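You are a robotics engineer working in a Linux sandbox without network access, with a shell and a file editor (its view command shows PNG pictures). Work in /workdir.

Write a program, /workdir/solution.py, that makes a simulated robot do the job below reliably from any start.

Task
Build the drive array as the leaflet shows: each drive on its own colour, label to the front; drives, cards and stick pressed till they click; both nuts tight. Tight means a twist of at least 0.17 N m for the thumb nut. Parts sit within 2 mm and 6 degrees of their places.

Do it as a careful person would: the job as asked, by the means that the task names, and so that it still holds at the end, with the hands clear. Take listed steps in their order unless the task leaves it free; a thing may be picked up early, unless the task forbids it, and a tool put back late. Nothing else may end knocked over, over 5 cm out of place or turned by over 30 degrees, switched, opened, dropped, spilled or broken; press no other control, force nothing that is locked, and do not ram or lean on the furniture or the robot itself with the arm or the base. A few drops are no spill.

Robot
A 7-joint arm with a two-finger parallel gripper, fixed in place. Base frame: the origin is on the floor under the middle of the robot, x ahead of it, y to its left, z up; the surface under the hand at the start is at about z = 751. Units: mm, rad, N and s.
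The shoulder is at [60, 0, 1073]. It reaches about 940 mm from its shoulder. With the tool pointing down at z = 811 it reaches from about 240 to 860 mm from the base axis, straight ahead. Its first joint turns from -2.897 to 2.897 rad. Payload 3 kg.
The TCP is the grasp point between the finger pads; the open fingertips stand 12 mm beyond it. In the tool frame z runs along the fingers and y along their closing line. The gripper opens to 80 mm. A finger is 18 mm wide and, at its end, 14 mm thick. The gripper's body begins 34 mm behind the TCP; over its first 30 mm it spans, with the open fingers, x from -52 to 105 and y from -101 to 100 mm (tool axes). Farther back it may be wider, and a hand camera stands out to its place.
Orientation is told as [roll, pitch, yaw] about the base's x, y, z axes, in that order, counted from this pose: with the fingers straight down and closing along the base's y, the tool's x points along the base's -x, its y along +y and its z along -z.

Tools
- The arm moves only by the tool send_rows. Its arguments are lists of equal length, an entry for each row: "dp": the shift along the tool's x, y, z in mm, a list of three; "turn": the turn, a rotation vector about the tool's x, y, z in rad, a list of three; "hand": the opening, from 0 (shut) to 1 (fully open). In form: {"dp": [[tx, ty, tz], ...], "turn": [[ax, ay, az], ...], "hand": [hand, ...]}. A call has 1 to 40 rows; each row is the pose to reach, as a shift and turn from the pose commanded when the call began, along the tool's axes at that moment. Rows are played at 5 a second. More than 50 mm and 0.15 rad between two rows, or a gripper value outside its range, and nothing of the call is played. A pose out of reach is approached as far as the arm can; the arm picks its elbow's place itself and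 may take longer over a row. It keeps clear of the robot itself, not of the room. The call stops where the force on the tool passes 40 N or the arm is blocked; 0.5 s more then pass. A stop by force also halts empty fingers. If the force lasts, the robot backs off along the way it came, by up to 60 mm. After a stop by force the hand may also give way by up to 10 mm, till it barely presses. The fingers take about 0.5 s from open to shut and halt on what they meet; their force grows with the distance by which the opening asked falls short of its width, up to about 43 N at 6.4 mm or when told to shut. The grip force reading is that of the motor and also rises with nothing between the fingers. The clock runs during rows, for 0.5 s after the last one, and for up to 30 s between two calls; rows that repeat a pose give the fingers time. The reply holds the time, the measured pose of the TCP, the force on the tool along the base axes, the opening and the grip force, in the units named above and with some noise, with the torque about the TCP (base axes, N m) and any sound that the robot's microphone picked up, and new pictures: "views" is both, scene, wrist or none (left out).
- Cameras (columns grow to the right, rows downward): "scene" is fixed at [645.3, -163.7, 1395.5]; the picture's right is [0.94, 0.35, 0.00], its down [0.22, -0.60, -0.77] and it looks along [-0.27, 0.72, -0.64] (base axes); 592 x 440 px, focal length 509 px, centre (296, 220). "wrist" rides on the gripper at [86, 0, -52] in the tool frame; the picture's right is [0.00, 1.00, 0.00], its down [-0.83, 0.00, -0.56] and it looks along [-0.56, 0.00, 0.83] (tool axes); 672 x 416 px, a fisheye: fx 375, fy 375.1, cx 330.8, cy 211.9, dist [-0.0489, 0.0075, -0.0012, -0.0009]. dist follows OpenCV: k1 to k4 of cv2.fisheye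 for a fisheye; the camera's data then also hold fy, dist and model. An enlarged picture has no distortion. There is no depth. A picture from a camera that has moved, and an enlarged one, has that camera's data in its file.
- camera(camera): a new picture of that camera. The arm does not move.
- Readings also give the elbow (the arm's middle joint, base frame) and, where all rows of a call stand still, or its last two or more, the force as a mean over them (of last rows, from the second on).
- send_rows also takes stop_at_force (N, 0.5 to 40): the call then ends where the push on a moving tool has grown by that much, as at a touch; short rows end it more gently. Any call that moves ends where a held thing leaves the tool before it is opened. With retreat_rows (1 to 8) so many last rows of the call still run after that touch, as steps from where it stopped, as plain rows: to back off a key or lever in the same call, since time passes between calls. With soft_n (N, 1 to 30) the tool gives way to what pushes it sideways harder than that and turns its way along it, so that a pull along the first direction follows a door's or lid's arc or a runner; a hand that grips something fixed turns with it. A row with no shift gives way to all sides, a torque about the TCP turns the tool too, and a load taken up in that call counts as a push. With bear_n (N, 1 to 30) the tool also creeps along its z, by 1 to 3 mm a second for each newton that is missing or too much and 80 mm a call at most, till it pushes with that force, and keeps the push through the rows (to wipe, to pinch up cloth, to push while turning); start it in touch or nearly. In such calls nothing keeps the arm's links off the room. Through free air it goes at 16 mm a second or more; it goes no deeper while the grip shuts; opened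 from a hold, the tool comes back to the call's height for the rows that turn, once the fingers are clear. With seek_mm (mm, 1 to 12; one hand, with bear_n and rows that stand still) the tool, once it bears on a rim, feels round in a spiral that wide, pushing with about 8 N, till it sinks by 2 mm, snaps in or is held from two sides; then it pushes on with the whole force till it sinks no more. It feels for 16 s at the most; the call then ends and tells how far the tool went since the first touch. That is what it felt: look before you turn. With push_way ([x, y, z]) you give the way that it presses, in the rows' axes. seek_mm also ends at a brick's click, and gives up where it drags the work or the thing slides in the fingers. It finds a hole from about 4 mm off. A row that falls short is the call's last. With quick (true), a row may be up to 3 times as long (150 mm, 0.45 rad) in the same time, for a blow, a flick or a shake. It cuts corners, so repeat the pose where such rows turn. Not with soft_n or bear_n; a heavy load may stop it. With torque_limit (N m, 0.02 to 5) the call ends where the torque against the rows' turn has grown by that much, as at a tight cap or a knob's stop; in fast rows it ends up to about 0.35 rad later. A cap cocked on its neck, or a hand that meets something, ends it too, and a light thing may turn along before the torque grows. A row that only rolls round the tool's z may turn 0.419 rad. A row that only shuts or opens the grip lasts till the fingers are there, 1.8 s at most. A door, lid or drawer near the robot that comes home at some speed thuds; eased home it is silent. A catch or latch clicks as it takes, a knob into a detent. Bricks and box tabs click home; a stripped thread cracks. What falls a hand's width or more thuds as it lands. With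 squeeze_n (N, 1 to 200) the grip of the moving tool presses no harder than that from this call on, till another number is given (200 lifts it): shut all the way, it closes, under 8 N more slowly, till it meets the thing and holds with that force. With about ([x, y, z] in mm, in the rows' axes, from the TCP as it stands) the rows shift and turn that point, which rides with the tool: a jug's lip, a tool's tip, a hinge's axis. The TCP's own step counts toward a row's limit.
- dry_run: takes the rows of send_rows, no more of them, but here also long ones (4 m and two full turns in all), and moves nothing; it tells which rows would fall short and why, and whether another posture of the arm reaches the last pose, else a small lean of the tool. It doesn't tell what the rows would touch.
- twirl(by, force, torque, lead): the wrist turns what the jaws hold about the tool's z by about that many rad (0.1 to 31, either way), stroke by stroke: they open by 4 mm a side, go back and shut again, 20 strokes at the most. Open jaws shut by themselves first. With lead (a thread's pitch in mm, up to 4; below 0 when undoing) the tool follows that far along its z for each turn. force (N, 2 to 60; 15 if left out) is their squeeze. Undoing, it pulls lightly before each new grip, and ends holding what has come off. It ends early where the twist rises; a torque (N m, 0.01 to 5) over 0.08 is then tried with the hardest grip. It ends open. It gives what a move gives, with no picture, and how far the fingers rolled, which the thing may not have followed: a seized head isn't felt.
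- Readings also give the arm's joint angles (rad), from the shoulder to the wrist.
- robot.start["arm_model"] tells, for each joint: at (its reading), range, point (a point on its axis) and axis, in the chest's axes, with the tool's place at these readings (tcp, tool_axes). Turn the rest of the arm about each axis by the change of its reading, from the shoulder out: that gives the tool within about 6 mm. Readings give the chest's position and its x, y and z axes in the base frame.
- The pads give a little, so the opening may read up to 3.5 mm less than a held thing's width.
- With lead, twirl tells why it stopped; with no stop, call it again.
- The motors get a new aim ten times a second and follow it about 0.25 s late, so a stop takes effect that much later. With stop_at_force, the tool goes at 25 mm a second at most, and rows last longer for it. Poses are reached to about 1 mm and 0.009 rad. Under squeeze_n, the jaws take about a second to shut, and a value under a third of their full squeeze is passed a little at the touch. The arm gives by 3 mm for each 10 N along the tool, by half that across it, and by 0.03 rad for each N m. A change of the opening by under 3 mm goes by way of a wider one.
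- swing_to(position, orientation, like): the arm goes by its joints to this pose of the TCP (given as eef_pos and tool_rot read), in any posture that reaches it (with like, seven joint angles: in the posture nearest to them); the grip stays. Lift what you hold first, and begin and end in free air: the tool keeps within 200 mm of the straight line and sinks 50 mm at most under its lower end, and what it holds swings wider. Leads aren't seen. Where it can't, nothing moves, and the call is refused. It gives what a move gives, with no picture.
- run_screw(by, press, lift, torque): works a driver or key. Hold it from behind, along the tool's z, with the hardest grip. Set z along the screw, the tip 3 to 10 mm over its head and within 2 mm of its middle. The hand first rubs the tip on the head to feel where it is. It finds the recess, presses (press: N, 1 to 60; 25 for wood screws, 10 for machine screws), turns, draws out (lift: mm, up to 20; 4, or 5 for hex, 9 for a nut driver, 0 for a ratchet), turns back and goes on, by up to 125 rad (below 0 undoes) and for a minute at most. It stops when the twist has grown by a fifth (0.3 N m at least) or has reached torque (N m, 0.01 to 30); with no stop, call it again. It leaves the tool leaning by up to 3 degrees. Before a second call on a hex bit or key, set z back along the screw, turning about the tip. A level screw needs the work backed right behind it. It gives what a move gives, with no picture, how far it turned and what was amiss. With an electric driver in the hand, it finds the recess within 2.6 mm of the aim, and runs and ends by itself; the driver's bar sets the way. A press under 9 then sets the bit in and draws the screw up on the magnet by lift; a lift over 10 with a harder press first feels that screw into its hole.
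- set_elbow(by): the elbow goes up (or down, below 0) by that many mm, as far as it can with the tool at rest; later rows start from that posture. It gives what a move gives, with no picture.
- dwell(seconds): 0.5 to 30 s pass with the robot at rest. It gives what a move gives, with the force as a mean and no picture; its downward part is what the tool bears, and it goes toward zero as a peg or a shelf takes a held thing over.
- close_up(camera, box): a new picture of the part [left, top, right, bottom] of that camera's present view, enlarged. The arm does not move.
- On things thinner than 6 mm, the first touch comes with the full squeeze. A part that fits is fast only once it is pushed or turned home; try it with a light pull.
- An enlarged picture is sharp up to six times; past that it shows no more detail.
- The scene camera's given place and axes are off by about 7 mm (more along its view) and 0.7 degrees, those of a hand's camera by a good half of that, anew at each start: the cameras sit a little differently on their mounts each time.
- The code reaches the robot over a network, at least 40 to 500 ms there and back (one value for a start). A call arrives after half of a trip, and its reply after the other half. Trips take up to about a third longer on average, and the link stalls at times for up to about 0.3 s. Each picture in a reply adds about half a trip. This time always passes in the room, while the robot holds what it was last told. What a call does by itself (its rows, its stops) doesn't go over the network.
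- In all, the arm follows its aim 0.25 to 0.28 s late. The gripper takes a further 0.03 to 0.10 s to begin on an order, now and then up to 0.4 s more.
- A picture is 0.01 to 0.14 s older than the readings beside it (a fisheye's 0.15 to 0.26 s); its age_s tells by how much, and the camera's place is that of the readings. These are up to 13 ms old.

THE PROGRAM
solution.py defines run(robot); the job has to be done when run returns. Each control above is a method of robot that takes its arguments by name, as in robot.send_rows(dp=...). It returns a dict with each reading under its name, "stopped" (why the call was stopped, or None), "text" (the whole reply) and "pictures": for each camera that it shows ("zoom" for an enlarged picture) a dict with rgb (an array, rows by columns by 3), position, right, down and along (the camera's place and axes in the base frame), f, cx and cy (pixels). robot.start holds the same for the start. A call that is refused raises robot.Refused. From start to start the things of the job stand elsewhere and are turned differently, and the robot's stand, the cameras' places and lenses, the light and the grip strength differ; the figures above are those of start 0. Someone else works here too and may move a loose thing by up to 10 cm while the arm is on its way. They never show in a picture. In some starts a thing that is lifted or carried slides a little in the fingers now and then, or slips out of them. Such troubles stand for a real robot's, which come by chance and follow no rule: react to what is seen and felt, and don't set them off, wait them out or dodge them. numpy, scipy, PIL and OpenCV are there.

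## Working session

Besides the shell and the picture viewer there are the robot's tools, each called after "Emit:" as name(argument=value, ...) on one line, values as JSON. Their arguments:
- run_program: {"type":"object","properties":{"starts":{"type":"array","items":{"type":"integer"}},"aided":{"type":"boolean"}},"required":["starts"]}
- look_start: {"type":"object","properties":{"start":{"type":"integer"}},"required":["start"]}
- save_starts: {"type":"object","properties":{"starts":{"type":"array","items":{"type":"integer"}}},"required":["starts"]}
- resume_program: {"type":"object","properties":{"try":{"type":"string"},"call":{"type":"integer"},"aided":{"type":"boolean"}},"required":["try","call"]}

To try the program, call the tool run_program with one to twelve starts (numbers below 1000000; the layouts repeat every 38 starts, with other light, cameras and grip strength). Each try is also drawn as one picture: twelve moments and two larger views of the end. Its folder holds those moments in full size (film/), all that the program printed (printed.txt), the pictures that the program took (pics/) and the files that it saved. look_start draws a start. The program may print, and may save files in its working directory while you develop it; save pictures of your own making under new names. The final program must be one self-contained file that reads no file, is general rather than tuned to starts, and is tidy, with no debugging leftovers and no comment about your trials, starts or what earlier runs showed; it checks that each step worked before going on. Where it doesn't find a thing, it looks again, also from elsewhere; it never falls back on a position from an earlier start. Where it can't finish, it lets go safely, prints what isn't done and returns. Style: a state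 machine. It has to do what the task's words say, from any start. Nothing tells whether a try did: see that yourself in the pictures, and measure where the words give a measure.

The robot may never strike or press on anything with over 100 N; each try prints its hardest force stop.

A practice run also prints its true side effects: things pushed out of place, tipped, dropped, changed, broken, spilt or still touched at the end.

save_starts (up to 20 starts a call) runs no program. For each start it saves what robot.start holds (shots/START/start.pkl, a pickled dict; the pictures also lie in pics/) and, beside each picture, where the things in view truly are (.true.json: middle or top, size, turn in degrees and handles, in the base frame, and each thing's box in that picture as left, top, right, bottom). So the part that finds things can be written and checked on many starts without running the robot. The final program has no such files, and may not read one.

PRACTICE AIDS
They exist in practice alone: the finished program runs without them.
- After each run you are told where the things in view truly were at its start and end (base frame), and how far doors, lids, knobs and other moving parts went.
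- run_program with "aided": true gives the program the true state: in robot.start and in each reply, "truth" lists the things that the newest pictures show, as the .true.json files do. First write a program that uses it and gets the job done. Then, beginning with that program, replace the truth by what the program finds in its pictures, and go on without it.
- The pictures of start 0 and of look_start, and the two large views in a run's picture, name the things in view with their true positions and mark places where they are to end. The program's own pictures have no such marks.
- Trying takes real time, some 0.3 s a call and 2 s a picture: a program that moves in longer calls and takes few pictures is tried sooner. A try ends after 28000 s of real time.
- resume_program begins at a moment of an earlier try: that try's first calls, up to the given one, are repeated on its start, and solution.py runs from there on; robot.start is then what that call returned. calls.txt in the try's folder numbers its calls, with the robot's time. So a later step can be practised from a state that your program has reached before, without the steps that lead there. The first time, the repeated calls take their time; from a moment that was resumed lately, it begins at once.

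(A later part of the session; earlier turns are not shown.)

```bash
cd /workdir; cat src/55_parts.py
```

```text
# ----------------------------------------------------------------------------- parts and grips

# A way to grip: across the part's x (axis 0) or y (axis 1), whose faces are `width` apart, `length`
# long and reach from `low` up to `top`; they lie `middle` off the part's origin.
Jaws = namedtuple('Jaws', 'axis width length low top cost middle', defaults=(0.0, 0.0))

# turns, flips: how many turns about z (0: any) and about x leave it the same; sides: on which it may
# come to lie; lifted: how high its holder keeps it; entry: how far it slides into its seat; early: how
# far above the seat it may be let go; click: whether it is pressed home; weight: in N.
Kind = namedtuple('Kind', 'turns flips sides lifted entry early click weight jaws')
KINDS = {
    'battery': Kind(2, 1, 'yxz', 0, 8, 4, False, 0.5, [Jaws(0, 17.8, 28, 2, 41.5), Jaws(1, 33.5, 12, 2, 41.5, 0.1)]),
    'memory': Kind(2, 1, 'x', 6, 5, 0, True, 0.1, [Jaws(0, 4, 64, 8, 29), Jaws(1, 68, 1.4, 8, 30, 0.5)]),
    'card': Kind(1, 1, 'xX', 6, 8, 4, True, 0.5, [Jaws(0, 1.6, 91.7, 10, 64)]),
    'filter': Kind(2, 4, 'x', 6, 10, 6, False, 0.2, [Jaws(0, 6, 59.7, 10, 60), Jaws(1, 59.7, 6, 10, 60, 0.1)]),
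    'stick': Kind(2, 1, 'yx', 6, 11, 4, True, 0.1, [Jaws(1, 8, 13, 14, 47), Jaws(0, 18, 3, 14, 47, 0.2)]),
    'fan': Kind(2, 4, 'x', 0, 10, 6, False, 0.8, [Jaws(1, 59.7, 24.8, 2, 60), Jaws(0, 24.8, 59.7, 2, 60, 0.2)]),
    'comb': Kind(1, 1, 'yYxXz', 0, 134, 28, False, 1.05, [Jaws(0, 20, 96, 2, 60, middle=2.3)]),
    'sleeve': Kind(0, 2, 'y', 0, 74, 16, False, 0.3, [Jaws(0, 15, 1, 2, 57)]),
    'drive': Kind(1, 1, 'yY', 6, 54, 10, True, 1.1, [Jaws(0, 69.8, 9.2, 60, 110), Jaws(1, 9.6, 69.8, 60, 110, 0.2)]),
    'plate': Kind(2, 1, '', 0, 17, 0, False, 1.4, [Jaws(0, 14, 58, 4, 19.5)]),
    'nut': Kind(0, 1, 'yz', 0, 13, 0, False, 0.4, [Jaws(0, 24, 1, 10, 20)]),
}
ON_POSTS, SWAYING = ('comb', 'sleeve', 'plate', 'nut'), ('memory', 'drive')

# The quarter turns that bring the side along an axis (a capital: against it) down.
SIDES = {'x': (0, 1, 0), 'X': (0, -1, 0), 'y': (-1, 0, 0), 'Y': (1, 0, 0), 'z': (2, 0, 0)}
SLANTS = np.array([(0, 0, 0), (0.2, 0, 0), (-0.2, 0, 0), (0, 0.2, 0), (0, -0.2, 0)])

PAD, TIP = np.array([0.0, 0.0, 3.0]), np.array([0.0, 0.0, 12.0])
TIPS = rounded(18.4, 0, 12)
PAD_POINTS = np.array([(x, 0, z) for x in range(-8, 9, 2) for z in range(-5, 12, 2)])
LEANS = np.radians([0, 7, -7, 14, -14, 21, -21, 28, -28, 36, -36, 45, -45, 55, -55, 65, -65])

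# hold: the tool's pose in the part's frame
Grip = namedtuple('Grip', 'hold width cost')


@functools.lru_cache(None)
def hand_skin(opening):
    """Points on the fingers and on the near side of the gripper's body."""
    finger = FINGER_SKIN[::3] + [0, opening / 2, 0]
    return np.vstack([BODY_SKIN[BODY_SKIN[:, 2] > -70], finger, finger * [1, -1, 1]])


def hold_at(pad, across, approach):
    R = np.c_[np.cross(across, approach), across, approach]
    return frame(pad - R @ PAD, R)


def hand_fits(model, hold, width):
    """Whether the hand, holding the part like that, touches it with nothing but its pads."""
    pads = apply(hold, PAD_POINTS + [[(0, width / 2, 0)], [(0, -width / 2, 0)]])
    return (min(solid.gap(pads).min() for solid in model.solids) > -0.7
            and min(solid.gap(apply(hold, hand_skin(width + 6))).min() for solid in model.solids) > 1)


@functools.lru_cache(None)
def grips_of(kind):
    """All firm grips on an upright part; the cost grows with lean, leverage and a small or shallow hold."""
    grips = []
    for jaws in KINDS[kind].jaws:
        across = np.eye(3)[jaws.axis]
        along = np.cross(UP, across)
        reach = jaws.length / 2 - 4
        offsets = spaced(0, reach, 11) if reach > 2 else {'drive': [0, 3, 6.5], 'sleeve': [0, 3, 6.5, 8.5]}.get(kind, [0])
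        depths = [d for d in (24, 16, 8, 4.5, 1) if jaws.top - d > jaws.low] + [-1.5] * (kind == 'card')
        sides = (1, -1) if KINDS[kind].turns == 1 else (1,)
        for side, offset, lean, depth in itertools.product(sides, np.unique([offsets, np.negative(offsets)]),
                                                           LEANS, depths):
            hold = hold_at(across * jaws.middle + along * offset + UP * (jaws.top - depth),
                           side * across, rot(across * lean) @ -UP)
            pad = apply(hold, PAD_POINTS)
            on = (np.abs(pad @ along) < jaws.length / 2 + 0.6) & (pad[:, 2] > jaws.low) & (pad[:, 2] < jaws.top)
            share = on.mean() * 18 / min(max(jaws.length, 2), 18)
            if share > 0.3 and hand_fits(MODELS[kind], hold, jaws.width):
                leverage = abs(offset) / (12 if reach <= 2 else 40)
                slight = 2 * max(0.9 - share, 0) ** 2 + ((22 - depth) ** 2 - (22 - depths[0]) ** 2) / 250
                grips.append(Grip(hold, jaws.width, jaws.cost + 0.8 * abs(lean) + lean ** 2 + leverage + slight))
    return grips


@functools.lru_cache(None)
def grips_all_round(kind):
    """Grips on a fallen part; some take it with just the corner of the pads that comes down to the table."""
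    model, weight, grips = MODELS[kind], KINDS[kind].weight, []
    fine = PAD + np.array([(x, 0, z) for x, z in itertools.product(np.arange(-8.75, 9, 0.5), repeat=2)])
    solids, axes = (model.solids[:1], 2) if kind == 'stick' else (model.solids, 3 if KINDS[kind].turns else 1)
    ways = list(itertools.product(solids, range(axes), np.radians(np.arange(0, 360, 7.5))))
    if not KINDS[kind].turns:
        ways.append((disc(13, 0, model.height), 2, np.pi / 2))
    for solid, axis, angle in (way for way in ways if way[0].half[way[1]] < 36):
        width, inplane = 2 * solid.half[axis], [(axis + 1) % 3, (axis + 2) % 3]
        rounding = np.array([solid.corner, solid.corner, solid.bevel]) * (0.3 if axis == 2 else 1)
        face, corner = np.clip(solid.half - rounding, 1.5, solid.half), 9.2 * (abs(np.sin(angle)) + abs(np.cos(angle))) + 0.4
        across, approach = np.eye(3)[axis], np.zeros(3)
        approach[inplane] = np.cos(angle), np.sin(angle)
        places = []
        for k in inplane:
            ends = corner + np.arange(0, {('nut', 2): 5, ('battery', 0): 4}.get((kind, k), 1), 1.5)
            beside = [s.middle[k] + side * (s.half[k] + corner + 1) for s in model.solids if s is not solid
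                      for side in (1, -1)]
            places.append({*solid.middle[k] + spaced(-1, 1, 10 / face[k]) * max(face[k] - 5, 0), *beside,
                           *model.corners[:, k].max() - ends, *model.corners[:, k].min() + ends})
        for place in itertools.product(*places):
            pad = solid.middle.copy()
            pad[inplane] = place
            holds = [hold_at(pad, side * across, approach) for side in (1, -1)]
            area = (np.abs(apply(holds[0], fine) - solid.middle) <= face + 0.1 * across).all(1).sum() / 4
            if area > 3 + 10 * (weight > 0.15):
                cost = 8 / np.sqrt(area) + weight * np.linalg.norm(pad - model.middle) / 60
                grips += [Grip(hold, width, cost) for hold in holds if hand_fits(model, hold, width)]
    return grips


@functools.lru_cache(None)
def presses_of(kind):
    """All ways to set the shut fingers' tips on the top of a kind of part."""
    model, presses = MODELS[kind], []
    top = max(model.solids, key=lambda solid: solid.middle[2] + solid.half[2])
    long = np.eye(3)[top.half[:2].argmax()]
    for yaw, lean, shift, offset in itertools.product(np.arange(24) * np.pi / 12, np.radians([0, 10, -10, 20, -20]),
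                                                      (0, 5, -5), (0, 0.3, -0.3, 0.6, -0.6)):
        R = rot(UP * yaw) @ rot([0, lean, 0]) @ TOOL_DOWN
        touch = TIP + [9 * np.sign(-R[2, 0]) if lean else shift, 0, 0]
        hold = frame(top.middle + (UP + offset * long) * top.half - R @ touch, R)
        seam = abs(R[:, 0] @ long) if top.half.min() < 3 else 0
        gap = min(solid.gap(apply(hold, hand_skin(0))).min() for solid in model.solids)
        if not (lean and shift) and seam < 0.9 and gap > -0.5:
            presses.append(Grip(hold, 0.0, 2 * abs(lean) + abs(shift) / 25 + 1.5 * abs(offset) + seam / 3))
    return presses


def gap_between(model, A, B):
    """How far the corners of a model move, at most, from one pose to the other."""
    return np.linalg.norm(apply(A, model.corners) - apply(B, model.corners), axis=1).max()


def turned_over(model, turn):
    """That turn about the middle of the box that holds the model."""
    middle = (model.corners.min(0) + model.corners.max(0)) / 2
    return frame(middle, rot(turn)) @ frame(-middle)


def resting(model, R):
    """The model's pose as it touches the table over the origin, turned like that."""
    corners = model.corners @ R.T
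    return frame(-np.r_[(corners.min(0) + corners.max(0))[:2] / 2, corners[:, 2].min()], R)


def lying(model, side):
    return resting(model, rot(np.pi / 2 * np.array(SIDES[side])))


def rights_itself(model, rest, slant):
    """Whether the model, tipped out of that rest by the turn `slant`, falls back."""
    corners, middle = apply(rest, model.corners), apply(rest, model.middle)
    return ((corners[corners[:, 2] < 1.5] - middle) @ np.cross(slant, UP)).max() >= 1.3 * middle[2] * slant @ slant


class Thing:
    """A part, with its step in the leaflet and the seats (in the chassis' frame) that it may take.

    rests: its poses on a bare table; strayed: whether it has been lost from sight, and so may have fallen;
    last: where it was seen before that; misses: the spots where it has been sought in vain since;
    parked, hemmed: how often it has been set down for another grip, and how often the hand had no room for it.
    """

    def __init__(self, step, name, kind, colours, seats):
        self.step, self.name, self.kind, self.colours, self.seats = step, name, kind, colours, seats
        self.model, self.colour = MODELS[kind], next(filter(None, colours))
        self.turns, self.flips, sides, self.lifted, self.entry, self.early, self.click, self.weight, _ = KINDS[kind]
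        self.rests = [np.eye(4)] * (kind not in ('card', 'memory')) + [lying(self.model, side) for side in sides]
        self.pose = self.seat = self.holder = self.last = None
        self.done, self.strayed, self.facing, self.misses = False, False, 0.0, []
        self.parked = self.hemmed = 0

    def lose(self):
        self.last, self.pose, self.strayed = self.last if self.pose is None else self.pose, None, True

    def missed(self):
        """The Trouble of not seeing it at its pose; a part that has strayed is then sought elsewhere."""
        if self.strayed:
            self.pose, self.misses = None, self.misses[-4:] + [apply(self.pose, self.model.middle)]
        return Trouble('it is not where it was sought', 'search')

    def alike(self, pose):
        """The poses, but for turns about its z, in which it is the same; the most upright one first."""
        turns = np.arange(self.flips) * 2 * np.pi / self.flips
        return sorted((pose @ turned_over(self.model, (a, 0, 0)) for a in turns), key=lambda T: -T[2, 2])

    def same_as(self, pose):
        """All poses in which it is the same; if it stands, only the upright ones."""
        return np.vstack([T @ self.twins for T in ([pose] if upright(pose) else self.alike(pose))])

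    def bedded(self, pose, table):
        """The pose made exact, if it is nearly one in which the part lies on a side on the table."""
        for rest in self.rests if not upright(pose) else ():
            spin = np.arctan2(*pose[2, 1::-1]) - np.arctan2(*rest[2, 1::-1])
            for T in self.same_as(pose) if self.turns else [pose @ flat(yaw=spin * (abs(rest[2, 2]) < 0.5))]:
                up, middle = T[:3, :3] @ rest[2, :3], apply(T, self.model.middle)
                level = frame(middle, rot(np.cross(up, UP))) @ shifted(T, -middle)
                sunk = table + rest[2, 3] - level[2, 3]
                if abs(sunk) < 2 and (up[2] > 0.997 or gap_between(self.model, T, level) < 2):
                    return raised(level, sunk) @ inverse(T) @ (pose if self.turns else T)
        return pose

    def likely_rests(self):
        """Upright as it has stood; once it has strayed, also on its sides."""
        stood = [flat(z=self.lifted * (not self.parked))]
        return stood + [T for T in self.rests if self.strayed and not np.allclose(T, stood[0])]

    def regrips(self, pose):
        """How often the hand has to turn it, from that pose, till it stands."""
        level = any(abs(pose[2, jaws.axis]) < 0.5 for jaws in KINDS[self.kind].jaws)
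        return 0 if upright(pose) else 1 if pose[2, 2] > -0.5 and (level or not self.turns) else 2

    @property
    def twins(self):
        """The turns about its z after which it is the same."""
        count = self.turns or 24
        return np.array([flat(yaw=2 * np.pi * k / count) for k in range(count)])

    def holder_at(self, pose):
        """(model, pose) of the plate and the slot that it stands in."""
        x, y = 2 * self.model.solids[0].half[:2]
        solids = [Solid(x + 50, y + 40, -self.lifted, 0), Solid(x + 6, y + 6, 0, 10)]
        return Model(solids), flat(*pose[:3, 3], yaw_of(pose))


def leaflet_parts():
    """The parts in the leaflet's order."""
    def posts(z):
        return [flat(-POST_X, 0, z), flat(POST_X, 0, z, np.pi)]

    def drives(step, *colours):
        return [Thing(step, f'{c} drive', 'drive', [None, c], [flat(0, BAYS[c], 20)]) for c in colours]

    def pair(step, name, kind, colour, z):
        return [Thing(step, f'{n} {name}', kind, [colour], posts(BOARD + z)) for n in ('first', 'second')]

    return [Thing(2, 'memory card', 'memory', ['teal'], [flat(-108, 24, BOARD)]),
            Thing(2, 'purple battery', 'battery', ['purple'], [flat(-107.3, -37.6, BOARD)]),
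            Thing(3, 'red controller card', 'card', ['crimson'], [flat(-72, 0, BOARD)]),
            Thing(4, 'dust filter', 'filter', ['white'], [flat(110.4, 14.5, BOARD)]),
            Thing(4, 'orange stick', 'stick', ['orange'], [flat(95, -48, BOARD)]),
            Thing(5, 'fan', 'fan', ['black'], [flat(79.5, 14.5, BOARD)]),
            *pair(6, 'comb', 'comb', 'white', 0), *pair(7, 'sleeve', 'sleeve', 'steel', 60),
            *drives(8, 'green', 'blue'), *drives(9, 'yellow', 'red'),
            Thing(10, 'top plate', 'plate', ['steel', 'black'], [flat(0, 0, BOARD + 117)]),
            *pair(11, 'thumb nut', 'nut', 'brass', 121)]


# start, end: the part's poses when the fingers have shut and when they open; openings: of the fingers
# there; seated: whether the end is at its seat; turn: by which they turn it on the spot as they shut
Plan = namedtuple('Plan', 'cost grip start end openings seated turn', defaults=(0.0,))

# For each grip: the least cost of taking or leaving the part, and the pose, the opening and the turn for it.
Choice = namedtuple('Choice', 'cost pose opening turn')


def spun(pose, point, angle):
    """The pose turned about the plumb line through the point."""
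    return flat(*point, angle) @ flat(*-point) @ pose


class Planner:
    """Chooses a grip that the hand has room for where a part is and where it goes."""
    TAKE, LEAVE, TURN = {14: 0, 9: 0.15, 5.5: 0.5}, {8: 0, 5.5: 0.15, 3.5: 0.5}, {60: 0, 45: 0, 30: 0}

    def __init__(self, room, obstacles, part, grips=None):
        self.room, self.obstacles, self.part = room, obstacles, part
        self.relief = Relief(room.mat, obstacles)
        self.grips = grips or (grips_of if upright(part.pose) else grips_all_round)(part.kind)
        self.holds = np.array([grip.hold for grip in self.grips])
        self.widths = np.array([grip.width for grip in self.grips])
        self.costs = np.array([grip.cost for grip in self.grips])

    def reach_costs(self, tools, rise):
        """The cost of tool poses, and of the ways straight up from them, to the arm and at the walls."""
        lifted = np.stack([tools] * 3)
        lifted[..., 2, 3] += np.array([0, rise / 2, rise])[:, None]
        posture, gap = self.room.margin(lifted, hand_corners(self.widths.max() + 10))
        q = posture.joints
        cost = (3 * np.maximum(1.1 - q[..., 2], 0) + np.maximum(np.abs(q[..., 3]) - 0.6, 0)
                + 2 * np.maximum(0.45 - q[..., 4], 0) + 3 * np.maximum(0.1 - posture.slack, 0)
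                + np.maximum(1 - gap / 25, 0) + np.maximum(1 - gap / 5, 0))
        return np.where((posture.slack > 0) & (gap > 0), cost, np.inf).max(0), posture.balls[0]

    def feasible(self, pose):
        """Which grips on the part at that pose point downward, close about level and keep above the table."""
        rows, floor = pose[2] @ self.holds, min(self.room.table, apply(pose, self.part.model.corners)[:, 2].min())
        body, tips = ((rows[:, :3] @ points.T).min(1) + rows[:, 3] - floor for points in (BODY_CORNERS, TIPS))
        return (rows[:, 2] < -0.2) & (np.abs(rows[:, 1]) < (0.2 if upright(pose) else 0.5)) & (body > 1.6) & (tips > 0.3)

    def choose(self, poses, spares, usable=True, surcharge=0.0, best=None, turn=0.0):
        """The Choice among poses of the part, for the grips that are usable; spares: {mm of opening: cost}."""
        count = len(self.grips)
        best = best or Choice(np.full(count, np.inf), np.stack([np.eye(4)] * count), np.zeros(count), np.zeros(count))
        for pose in poses:
            k = np.flatnonzero(usable & (best.cost > surcharge + 0.05) & self.feasible(pose))
            if not len(k):
                continue
            cost, balls = self.reach_costs(pose @ self.holds[k], self.room.table + self.room.ABOVE_ALL - pose[2, 3])
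            cost += 3 * np.abs(self.holds[k, :3, 1] @ pose[2, :3])
            k, cost, balls = (v[cost + surcharge < best.cost[k]] for v in (k, cost + surcharge, balls))
            tools = pose @ self.holds[k]
            gap = self.relief.body_gap(tools, balls)
            k, tools, cost = (v[gap > 2.5] for v in (k, tools, cost + np.maximum(1 - gap / 10, 0)))
            for spare, extra in spares.items():
                opening = np.minimum(self.widths[k] + spare, 80)
                gap = self.relief.finger_gap(tools, opening)
                total = np.where(gap > 0.9, cost + extra + 1.5 * np.maximum(1 - gap / 4, 0), np.inf)
                better = total < best.cost[k]
                for field, value in zip(best, (total[better], pose, opening[better], turn)):
                    field[k[better]] = value
        return best

    def take(self, pose, usable=True):
        return self.choose(self.part.same_as(pose), self.TAKE, usable)

    def take_aslant(self, pose, take):
        """Betters the Choice by grips that turn the part on the spot as the fingers shut."""
        part, model = self.part, self.part.model
        beside, surface = Planner(self.room, self.obstacles + [(model, pose)], part), skin(model.solids, 6)
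        length = pose[:3, (np.ptp(model.corners, axis=0) * np.hypot(*pose[:2, :3])).argmax()]
        for way, offset in itertools.product((1, -1), (0, 22, -22) if model.radius > 40 else (0,)):
            pivot = apply(pose, model.middle) + offset * length
            for angle in np.radians(np.arange(10, 61 - abs(offset) / 2.2, 10)):
                turned = spun(pose, pivot, way * angle)
                if self.relief.gaps(shifted(turned, 3 * UP + self.room.off_wall(model, turned)), surface).min() < 1.5:
                    break
                for T in part.same_as(turned):
                    off = np.linalg.norm((apply(T, self.holds[:, :3] @ np.r_[PAD, 1]) - pivot)[:, :2], axis=1)
                    near = (off < 12.5) & self.feasible(T)
                    for spare in (1, 25, 45):
                        openings = np.minimum(self.widths[near] + spare, 80)
                        near[near] = self.relief.finger_gap(T @ self.holds[near], openings) > 0.9
                    for usable, extra in ((near & (off < 7), 0), (near, 3 * (model.radius < 40))):
                        beside.choose([T], self.TURN, usable, 2 + angle + abs(offset) / 30 + extra, take, way * angle)

    def leave(self, seats, usable=True):
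        """The Choice for leaving the part at one of the seats, or in its guide a little above it."""
        part, best = self.part, None
        for early in np.unique(np.minimum(np.arange(0, 30, 4), part.early)):
            surcharge = 0.3 * bool(early) + early / 18
            best = self.choose([raised(seat, early) for seat in seats], self.LEAVE, usable, surcharge, best)
        return best

    def join(self, take, leave, seated):
        total = self.costs + take.cost + leave.cost
        k = total.argmin()
        return Plan(total[k], self.grips[k], take.pose[k].copy(), leave.pose[k], (take.opening[k], leave.opening[k]),
                    seated, take.turn[k])

    def cheapest(self, costs, count=40):
        total = self.costs + costs
        return total <= min(np.sort(total)[:count][-1], 99)

    def free_spots(self):
        """Poses on the mat, in easy reach, with the most room round them."""
        points = apply(self.room.mat, lattice(range(-320, 241, 20), range(-120, 141, 20), 0))
        around = np.vstack([circle(d, 1) for d in (1, 60, 120, 170)])
        room = np.minimum(self.relief.gaps(np.eye(4), points[:, None] + around), 30)
        awkward = np.abs(np.linalg.norm((points - self.room.chain.shoulder)[:, :2], axis=1) - 500)
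        score = room.mean(1) - np.maximum(awkward - 60, 0) / 15 - 100 * (room[:, :32].min(1) < 28)
        spots = []
        while len(spots) < 3 and score.max() > -50:
            spots.append(flat(*points[score.argmax()]))
            score[np.linalg.norm(points - spots[-1][:3, 3], axis=1) < 90] = -100
        return spots

    def stands(self, rest, period=2 * np.pi):
        """The ways to set the part on a free spot in that rest."""
        yaws = np.arange(0, period - 0.01, np.pi / 6)
        return [spot @ flat(yaw=yaw) @ rest for spot in self.free_spots() for yaw in yaws]

    def to_rest(self, take):
        """The Plan to a free spot: upright if the grips allow, else such that the next grip can turn it further.

        If need be the part is let go a little aslant, and falls the rest of the way.
        """
        part, best = self.part, self.join(take, take._replace(cost=np.inf), False)
        ways = [(rest, resting(part.model, rot(slant) @ rest[:3, :3])) for slant in SLANTS for rest in part.rests
                if rights_itself(part.model, rest, slant)]
        ends = [left for _, left in ways] + part.seats * (not upright(part.rests[0]))
        suited = [self.feasible(raised(T, self.room.table)) for T in ends]
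        for (rest, left), suits in zip(ways, suited):
            toll = 4 * part.regrips(rest) + 10 * angle_between(rest, left)
            further = np.any([fits for T, fits in zip(ends, suited) if part.regrips(T) < part.regrips(rest)], axis=0)
            usable = self.cheapest(np.where(suits, take.cost, np.inf), 200)
            for pose in self.stands(left) if usable.any() and best.cost > toll else ():
                plan = self.join(take, self.choose([pose], self.TAKE, usable), False)
                cost = plan.cost + toll
                if cost < best.cost and not upright(rest):
                    cost += min((self.costs + self.take(pose @ inverse(left) @ rest, further).cost).min(), 50)
                if cost < best.cost:
                    best = plan._replace(cost=cost)
        return best

    def to_ledge(self, take, leave):
        """The Plan to lean the memory card, which cannot stand, on the chassis' edge for another grip."""
        part, plans = self.part, []
        usable = self.cheapest(take.cost, 400)
        for quarter, along in itertools.product(range(4), np.linspace(-1, 1, 5)):
            edge, span = (125, 32) if quarter % 2 == 0 else (66, 90)
            side = self.obstacles[0][1] @ flat(yaw=quarter * np.pi / 2)
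            pose = side @ frame((edge + 15.6, along * span, 0.5), rot([0, -0.72, 0]))
            plan = self.join(take, self.choose(pose @ part.twins, self.LEAVE, usable), False)
            if np.isfinite(plan.cost) and self.relief.gaps(pose, part.model.corners[:8] * [1, 1.2, 0] + UP).min() > 3:
                plan = plan._replace(cost=plan.cost + self.join(self.take(pose, np.isfinite(leave.cost)), leave, True).cost)
                plans.append(plan)
        return plans

    def plan(self, pose, seats):
        """The cheapest Plan: to a seat, or to a free spot from where another grip takes it there."""
        part, take = self.part, self.take(pose)
        leave = self.leave(seats, (upright(pose) or part.kind == 'memory') | np.isfinite(take.cost))
        best = self.join(take, leave, True)
        if (self.costs + take.cost).min() > (2.5 if part.kind == 'comb' else 5) and not (part.lifted and upright(pose)):
            self.take_aslant(pose, take)
        if not upright(pose) and part.kind == 'memory':
            plans = [best._replace(cost=best.cost - 2 * part.parked), *self.to_ledge(take, leave)]
            best = min(plans, key=lambda plan: plan.cost)
            return best if np.isfinite(best.cost) else self.to_rest(take)
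        if not upright(pose):
            parked = self.to_rest(take)
            return best if best.cost + 4 < parked.cost + 2 * part.parked or parked.cost > 50 else parked
        detour = 1.5 + 2 * bool(part.holder) + 2 * part.parked
        least = (self.costs + take.cost).min() + (self.costs + leave.cost).min() + self.costs.min() + detour
        if best.cost > least and upright(part.rests[0]):
            first, second = self.cheapest(take.cost), self.cheapest(leave.cost)
            for stand in self.stands(part.rests[0], 2 * np.pi / len(part.twins)):
                poses = stand @ part.twins
                there = self.join(take, self.choose(poses, self.TAKE, first), False)
                if there.cost < best.cost:
                    cost = there.cost + self.join(self.choose(poses, self.TAKE, second), leave, True).cost + detour
                    if cost < best.cost:
                        best = there._replace(cost=cost)
        return best

    def tips_behind(self, pose, way):
        """The ways to hold the shut fingers low behind the part at that pose, to push it that way."""
        middle = apply(pose, self.part.model.middle)
        surface = apply(pose, skin(self.part.model.solids, 4)) - middle
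        near = surface[np.abs(surface @ np.cross(UP, way)) < 15]
        low, top = surface[:, 2].min() + 1.5, near[:, 2].max()
        for eighth, lean, z in itertools.product(range(8), (0, 0.3, -0.3), spaced(low, min(top - 4, low + 14), 7)):
            R = rot(UP * (np.arctan2(way[1], way[0]) + eighth * np.pi / 4)) @ rot([0, lean, 0]) @ TOOL_DOWN
            hand = hand_skin(0) @ R.T
            rise = z - hand[:, 2].min()
            ahead = (hand[hand[:, 2] + rise < top + 2] @ way).max()
            if low <= z and ahead < 30:
                tool = frame(middle + UP * rise + way * ((near @ way).min() - 3 - ahead), R)
                yield Grip(inverse(pose) @ tool, 0.0, eighth % 2 + 2 * abs(lean) + (z - low) / 10)

    def shove(self, pose):
        """The Plan to push a hemmed-in part, with the shut fingers, to where a grip has room to spare; or None."""
        part, room, surface = self.part, self.room, skin(self.part.model.solids, 4)
        sunk, plans = room.table - apply(pose, surface)[:, 2].min(), []

        def blocked(T):
            return (self.relief.gaps(raised(T, 3), surface) < 0.5).mean()

        for way in unit(circle(1, 0)):
            pushes = list(self.tips_behind(pose, way))
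            if not pushes:
                continue
            tips, takes = Planner(room, self.obstacles, part, pushes), [np.inf]
            first = tips.choose([pose], {0: 0})
            rolls = 0 if part.turns or lean_of(pose) < 0.5 else np.linalg.norm(np.cross(way, pose[:3, 2]))
            for length in range(15, 151, 15):
                end, toll = shifted(pose, length * way), length / 40 + 3 * rolls
                first = first._replace(cost=np.maximum(first.cost, tips.choose([end], {0: 0}).cost))
                if blocked(end) > blocked(pose) + 0.03 or toll + first.cost.min() >= min([p.cost for p in plans] + [99]):
                    break
                down = part.bedded(raised(end, sunk), room.table)
                free = room.on_mat(apply(down, part.model.middle), 20) and not blocked(down)
                takes.append((self.costs + self.take(down).cost).min() if free else np.inf)
                plans.append(tips.join(first, first._replace(cost=toll + max(takes[-2:])), False)._replace(end=down))
        return min((p for p in plans if np.isfinite(p.cost)), key=lambda p: p.cost, default=None)

    def onward(self, seats):
        """The Plan for the part as it is held: to one of the seats if that can be, else to a free spot."""
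        held = Choice(np.zeros(1), np.eye(4)[None], np.full(1, 80.0), np.zeros(1))
        plan = self.join(held, self.leave(seats), True)
        return plan if np.isfinite(plan.cost) else self.to_rest(held)
```

```bash
cd /workdir; cat devtail.py; cat dev.sh; cat sn.py; cat runs/044_start308/calls.txt | wc -l; grep -n -i "filter" src/20_models.py
```

```text
# ---- development wrapper
import pickle, time, os, traceback
np.set_printoptions(precision=2, suppress=True, linewidth=220)
import sys,types
_M=types.ModuleType('core'); sys.modules['core']=_M
for _c in (Solid,Model,Plan,Grip): _c.__module__='core'; setattr(_M,_c.__name__,_c)
LOG=open('log.txt','w'); T0=time.time()
def log(*a): print(*a,file=LOG,flush=True)
def brief(T): return '%s r%s'%(T[:3,3].round(1),np.degrees(rotvec(T[:3,:3])).round(1))
class Spy:
    def __init__(s,robot,n=0): s.r=robot; s.n=n; s.start=robot.start; s.Refused=robot.Refused; s.job=None; s.pics=0; s.inhand=None
    def __getattr__(s,name):
        def call(**kw):
            try: r=getattr(s.r,name)(**kw)
            except s.Refused as e: log('    REFUSED',name,str(e)[:200]); s.n+=1; raise
            s.n+=1
            if 'truth' in r and s.job: watch(s,r)
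            if 'eef_pos' not in r: s.pics+=1; return r
            extra=[l for l in r['text'].split('\n') if l.split(':')[0] not in ('t','eef_pos','tool_rot','contact_force','wrist_torque','opening','grip_force','joint angles','elbow','chest position','chest axes','mean force','mean torque') and not l.startswith('joints allow')]
            extra=['STOP' if l.startswith('stopped in row') and 'as much as was asked' in l else l for l in extra]
            opts={k:(np.round(v,2).tolist()) for k,v in kw.items() if k not in('dp','turn','hand','like','orientation','position')}
            j=s.job; rel=''
            T=j and shifted(frame(r['eef_pos'],Rotation.from_euler('xyz',r['tool_rot']).as_matrix()@TOOL_DOWN),j.arm.bias)
            if j and j.held is not None and j.state in('insert','park'): rel='rel '+brief(inverse(j.goal)@T@j.held)
            elif j and j.state in('press','tighten'): rel='tcp '+str(apply(inverse(j.goal),T[:3,3]).round(1))+(' left %.1f'%(T[2,3]-j.target[2,3]) if j.state=='press' else ' q%s'%np.round(r['joint angles'],1) if name=='twirl' else '')
            extra=[l for l in extra if not l.startswith('stops so far')]
            if extra or rel or (j and j.state=='pick' and kw.get('dp') and not np.any(kw['dp'])):
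                log('    #%d %s'%(s.n,name[:5]),len(kw.get('dp',())),opts or '','t%.0f'%r['t'],'F',r.get('mean force',r['contact_force']),'Q',r.get('mean torque',r['wrist_torque']),'o',r['opening'],rel,' | '.join(extra)[:400])
            return r
        return call
SEEN=[]; KEY={'card':'controller'}
def watch(s,r):
    j=s.job; things=r['truth']; things=things.get('things',things) if isinstance(things,dict) else things
    tool=frame(r['eef_pos'],Rotation.from_euler('xyz',r['tool_rot']).as_matrix()@TOOL_DOWN) if 'eef_pos' in r else j.arm.read
    for t in things:
        c=np.array(t['centre']); rel=apply(inverse(tool),c)
        if j.held is not None and KEY.get(j.part.kind,j.part.kind) in t['name'] and (j.part.kind!='drive' or j.part.colours[1] in t['name']) and np.linalg.norm(rel-apply(j.held,j.part.model.middle))<35:
            d=apply(inverse(tool@j.held),c)-j.part.model.middle; v=np.r_[d,t.get('tilt',0),np.degrees(wrapped(np.radians(t['yaw'])-yaw_of(tool@j.held),np.pi))]
            if getattr(s,'inhand',None) is None or s.inhand[0] is not j.held or np.abs(v-s.inhand[1]).max()>1.9: log('    HELD #%d'%s.n,j.state,t['name'],v.round(1)); s.inhand=(j.held,v)
            SEEN.append((t['name'],c,t['yaw'],t.get('tilt',0))); del SEEN[:-400]
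        elif not any(n==t['name'] and np.linalg.norm(c-p)<2.5 and abs(wrapped(y-t['yaw'],360))<4 and abs(k-t.get('tilt',0))<4 for n,p,y,k in SEEN+FIRST):
            if any(n==t['name'] for n,*_ in FIRST) and s.n>32: log('    TRUTH #%d'%s.n,j.state,t['name'],c,t['yaw'],t.get('tilt'))
            FIRST.append((t['name'],c,t['yaw'],t.get('tilt',0)))
FIRST=[]
def packed(p): return dict({a:b for a,b in vars(p).items() if a not in('tone','rgb','past_robot')},jpg=cv2.imencode('.jpg',p.rgb,[1,95])[1])
def unpacked(v):
    p=Picture.__new__(Picture); vars(p).update(v); p.rgb=cv2.imdecode(v['jpg'],1); return p
FITS=[]
def keep(tag,model,pictures,pose,f,more=''):
    name=next((n for n,m in MODELS.items() if m is model),'?')
    log('    fit',len(FITS),tag,name,'q%.2f'%f.quality,[len(e.points) for e in f.edges],'d',brief(inverse(pose)@f.pose),more,'s%.2f'%f.spread[:2].max())
    FITS.append(0); pickle.dump((name,[packed(p) for p in pictures],pose,f.pose),open('fit%03d.pkl'%(len(FITS)-1),'wb'))
_fit=fit; LAST=[]
def fit(pictures,model,pose,*a,**k):
    f=_fit(pictures,model,pose,*a,**k); LAST[:]=[pictures]; FL.append(f); del FL[:-60]
    return f
JOB=[]
_loose,_held,_seated=Scene.fit_loose,Scene.fit_held,Scene.fit_seated
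def loose(s,part,pictures,pose,reach):
    f=_loose(s,part,pictures,pose,reach)
    if len(pictures)<=2 or (len(pictures)==3 and reach==2): keep('loose',part.model,pictures,pose,f)
    return f
FL=[]
_refine=Scene.refine_scene_camera
def refine(s,part,held,pictures):
    if not s.sights: return
    n=len(s.marks); _refine(s,part,held,pictures)
    if len(s.marks)>n: log('    refined by',s.marks[-1].pose[:3,3].round(1),s.eyes.mounts['scene'].round(1))
Scene.refine_scene_camera=refine
_refit=Scene.refit_chassis
def refit_(s,pictures,*a):
    FL.clear(); before=s.chassis; ok=_refit(s,pictures,*a)
    keep('',MODELS['chassis'],pictures[:2],before,FL[-1]._replace(pose=s.chassis),' '.join('%d'%(100*f.quality) for f in FL)+' NOT'*(not ok)); return ok
Scene.refit_chassis=refit_
def held_(s,part,held,pictures,pivots):
    FL.clear(); r=_held(s,part,held,pictures,pivots); tool=LAST[0][0].carrier; b=max(FL,key=lambda f:f.quality)
    keep('held',part.model,LAST[0],tool@held,b,'nom q%.2f %s'%(FL[0].quality,(inverse(tool@held)@FL[0].pose)[:3,3].round(1))+' SURE'*bool(r.sure)+' SLID'*bool(r.slid)); return r
def seated(s,part,seat,heights):
    fits=_seated(s,part,seat,heights); b=max(fits,key=lambda f:f.quality)
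    keep('seated',part.model,LAST[0],seat,b,' '.join('%d'%(100*f.quality) for f in fits[:8])); return fits
Scene.fit_loose,Scene.fit_held,Scene.fit_seated=loose,held_,seated
def snapshot(job,spy):
    sc=job.scene; d=dict(n=spy.n,arm={k:v for k,v in vars(job.arm).items() if k not in('robot','chain')},
        job={k:v for k,v in vars(job).items() if k not in('robot','arm','scene','part')},mat=sc.room.mat,leaflet=sc.room.leaflet,part=sc.parts.index(job.part) if job.part else None,
        scene={k:v for k,v in vars(sc).items() if k not in('arm','eyes','parts','room','pictures','sights','marks')},eyes=dict(mounts=sc.eyes.mounts,casts=sc.eyes.casts),
        parts=[{k:v for k,v in vars(p).items() if k not in('model',)} for p in sc.parts])
    if not os.path.exists('snap0.pkl'): pickle.dump(dict(start=spy.start,pics=[packed(p) for p in sc.pictures]),open('snap0.pkl','wb'))
    pickle.dump(d,open('snap%d.pkl'%spy.n,'wb'))
def restore(robot,folder,n):
    z=pickle.load(open(folder+'/snap0.pkl','rb')); d=pickle.load(open(folder+'/snap%d.pkl'%n,'rb'))
    spy=Spy(robot,n); spy.start=z['start']; job=Job(spy); vars(job.arm).update(d['arm']); vars(job).update(d['job']); sc=job.scene; vars(sc).update(d['scene']); vars(sc.eyes).update(d['eyes'])
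    sc.room=Room(job.arm.chain,d['mat']); sc.room.leaflet=d['leaflet']; sc.pictures=[unpacked(v) for v in z['pics']]; order=[]
    for v in d['parts']:
        p=next(p for p in sc.parts if p.name==v['name']); vars(p).update({k:x for k,x in v.items() if k not in('entry','click','seats','weight','early','rests')}); order.append(p)
    if d['part'] is not None: job.part=order[d['part']]
    return spy,job
def drop(job,rng):
    arm,sc=job.arm,job.scene; o=job.outline(); top=sc.room.aloft(arm.aim,o); mode='rise' if rng.random()<0.65 else 'swing'; tilt=h=0
    try:
        if mode=='rise':
            h=rng.uniform(0.1,1)*(top-arm.aim)[2,3]; arm.feel(raised(arm.aim,h),8,15)
            if h>50 and rng.random()<0.7:
                tilt=rng.uniform(0,0.35); a=rng.uniform(0,6.3); T=frame(arm.aim[:3,3],rot(tilt*np.array([np.cos(a),np.sin(a),0]))@arm.aim[:3,:3])
                if sc.room.margin(T,o)[1]>10 and h>(top-arm.aim)[2,3]*0.7: arm.feel(T,5,15)
            arm.grip=min(80,arm.opening+6); arm.rest(6)
        else:
            goal=sc.room.aloft(job.plan.end@inverse(job.held),o); s=rng.uniform(0.1,0.9); path=arm.chain.sweep(arm.chain.solve(top).joints,arm.chain.solve(goal).joints)
            T=sc.room.aloft(path[int(s*len(path))],o); sc.travel(T,o); way=unit((goal-top)[:3,3]*[1,1,0]); arm.grip=min(80,arm.opening+6); h=s
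            arm.rows([shifted(T,way*12*k) for k in (1,2,3,3,3,3)])
    except Trouble as t: log('   (%s)'%t.args[0])
    arm.holding=False; job.setbacks+=1; job.state=job.trace(); log('DROPPED',job.part.name,mode,'%.1f tilt%.2f'%(h,tilt),job.state)
_study=Scene.study; _side=Scene.side_look; SIDE=[]
def side(s,*a,**k):
    p=_side(s,*a,**k); SIDE.append(p); del SIDE[:-3]; return p
def study(s,part):
    p0=part.pose; FL.clear()
    try: _study(s,part)
    finally:
        if FL: keep('study',part.model,list(SIDE),p0,max(FL[-16:],key=lambda f:f.quality),'-> '+('NONE' if part.pose is None else 'mid %s z%s'%(apply(part.pose,part.model.middle).round(1),part.pose[2,:3].round(2))))
Scene.study,Scene.side_look=study,side
DROPS={}; RESUME=None; ONLY=None; HOOK=None; Job.PATIENCE=7
_print=print; ERR=[]
def guarded(f):
    def g(s):
        try: return f(s)
        except Trouble: raise
        except Exception: ERR.append(traceback.format_exc()); raise
    return g
for _n in 'orient survey search choose locate shove pick lift carry examine park align insert release check press tighten lost recover finish give_up'.split(): setattr(Job,_n,guarded(getattr(Job,_n)))
def print(*a,**k):
    if not k: _print('TROUBLE',*a,file=LOG,flush=True)
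    if not k and 'broke off' in str(a) and ERR: log('CRASH',ERR[-1])
    _print(*a,**k)
def run(robot):
    if RESUME: spy,job=restore(robot,*RESUME)
    else: spy=Spy(robot); job=Job(spy)
    spy.job=job; last=None; JOB[:]=[job]; skipped=0
    global ONLY
    rng=np.random.default_rng(int(abs(spy.start['pictures']['scene']['position'][0])*1000)); dropping={p.name for p in job.scene.parts if rng.random()<DROPS.get(p.kind,0)}
    if HOOK and HOOK(job): return
    while job.state!='end':
        st=job.state
        if job.scene.room and st in('choose','locate','insert','tighten','examine','pick','check','press','search','lost','finish'): snapshot(job,spy)
        if st=='choose':
            if last in('survey','search'):
                if last=='search': pickle.dump([packed(p) for p in job.scene.pictures],open('wide%d.pkl'%spy.n,'wb'))
                if last=='survey': log('mount',job.scene.eyes.mounts,'chassis',brief(job.scene.chassis),'mat',brief(job.scene.room.mat))
                for p in job.scene.parts:
                    if not p.done: log('   at',p.name,None if p.pose is None else brief(p.pose),round(p.facing,2) or '')
            if ONLY: job.scene.parts.sort(key=lambda p:not any(k in p.name for k in ONLY))
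            if ONLY and all(p.done for p in job.scene.parts if any(k in p.name for k in ONLY)): break
        log('#%d pic%d %s %s (%.0fs)'%(spy.n,spy.pics,st,job.part.name if job.part and st=='locate' else '',time.time()-T0))
        try: job.step()
        except Exception: log(traceback.format_exc()); _print('CRASH',traceback.format_exc()[-400:]); break
        if st=='lift' and job.state=='carry' and job.part.name in dropping and not RESUME: dropping.remove(job.part.name); drop(job,rng)
        if st=='locate' and job.state=='pick':
            p=job.plan; h=p.grip.hold
            log('    plan %.1f w%.0f lean%.0f pad'%(p.cost,p.grip.width,np.degrees(lean_of(h))),apply(h,PAD).round(1),np.round(p.openings,1),p.seated,'z%.0f'%(p.end[2,3]-752),'' if upright(p.start) else 'FALLEN %s>%s'%(p.start[2,:3].round(1),p.end[2,:3].round(1)),'turn%.0f'%np.degrees(p.turn) if p.turn else '',round(job.part.facing,2) or '')
        if st=='give_up' and job.part and skipped<3:
            skipped+=1; job.part.done=True; job.part.seat=job.part.seats[0] if job.part.seat is None else job.part.seat; job.held=None; job.arm.holding=False; job.state='choose'; job.setbacks=0
        last=st
    _print('done',sum(p.done for p in job.scene.parts)-skipped,'real %.0fs'%(time.time()-T0))
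#!/bin/bash
# dev.sh [run_folder call] ["only list"]
cd /workdir; ./build.sh devtail.py
if [ -n "$1" ] && [ "$1" != "-" ]; then echo "RESUME=('/workdir/runs/$1',$2)" >> solution.py; fi
if [ -n "$3" ]; then echo "ONLY=$3" >> solution.py; fi
python3 -c "import ast;ast.parse(open('solution.py').read())"
python3 clash.py
from showfit import *
import glob,re
np.set_printoptions(precision=2,suppress=True,linewidth=200)
def unpacked(v):
    p=Picture.__new__(Picture); vars(p).update(v); p.rgb=cv2.imdecode(v['jpg'],1); return p
def snaps(run): return sorted(int(re.findall(r'snap(\d+)',f)[0]) for f in glob.glob('runs/%s/snap*.pkl'%run))[1:]
def snap(run,n=None):
    z=pickle.load(open('runs/%s/snap0.pkl'%run,'rb')); d=pickle.load(open('runs/%s/snap%d.pkl'%(run,n or snaps(run)[0]),'rb'))
    d['pics']=[unpacked(v) for v in z['pics']]; d['start']=z['start']
    d['scenepic']=Picture(z['start']['pictures']['scene'],np.eye(4),d['eyes']['mounts']['scene'],[])
    return d
def sheet(ims,w=3):
    while len(ims)%w: ims.append(ims[0]*0)
    Image.fromarray(np.vstack([np.hstack(ims[i:i+w]) for i in range(0,len(ims),w)])).save('tmp/v.png')
class FakeRobot:
    def __init__(s,start): s.start=start
def job_at(run,n):
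    d=snap(run,n); job=Job(FakeRobot(d['start'])); vars(job.arm).update(d['arm']); vars(job).update(d['job']); sc=job.scene; vars(sc).update(d['scene']); vars(sc.eyes).update(d['eyes'])
    sc.room=Room(job.arm.chain,d['mat']); sc.room.leaflet=d['leaflet']; sc.pictures=d['pics']; order=[]
    for v in d['parts']:
        p=next(p for p in sc.parts if p.name==v['name']); vars(p).update({k:x for k,x in v.items() if k not in('entry','click','seats','weight','early','rests')}); order.append(p)
    if d['part'] is not None: job.part=order[d['part']]
    return job
def brief(T): return '%s r%s'%(T[:3,3].round(1),np.degrees(rotvec(T[:3,:3])).round(1))
630
236:    'filter': block_model(6, 59.7, 0, 60),
```

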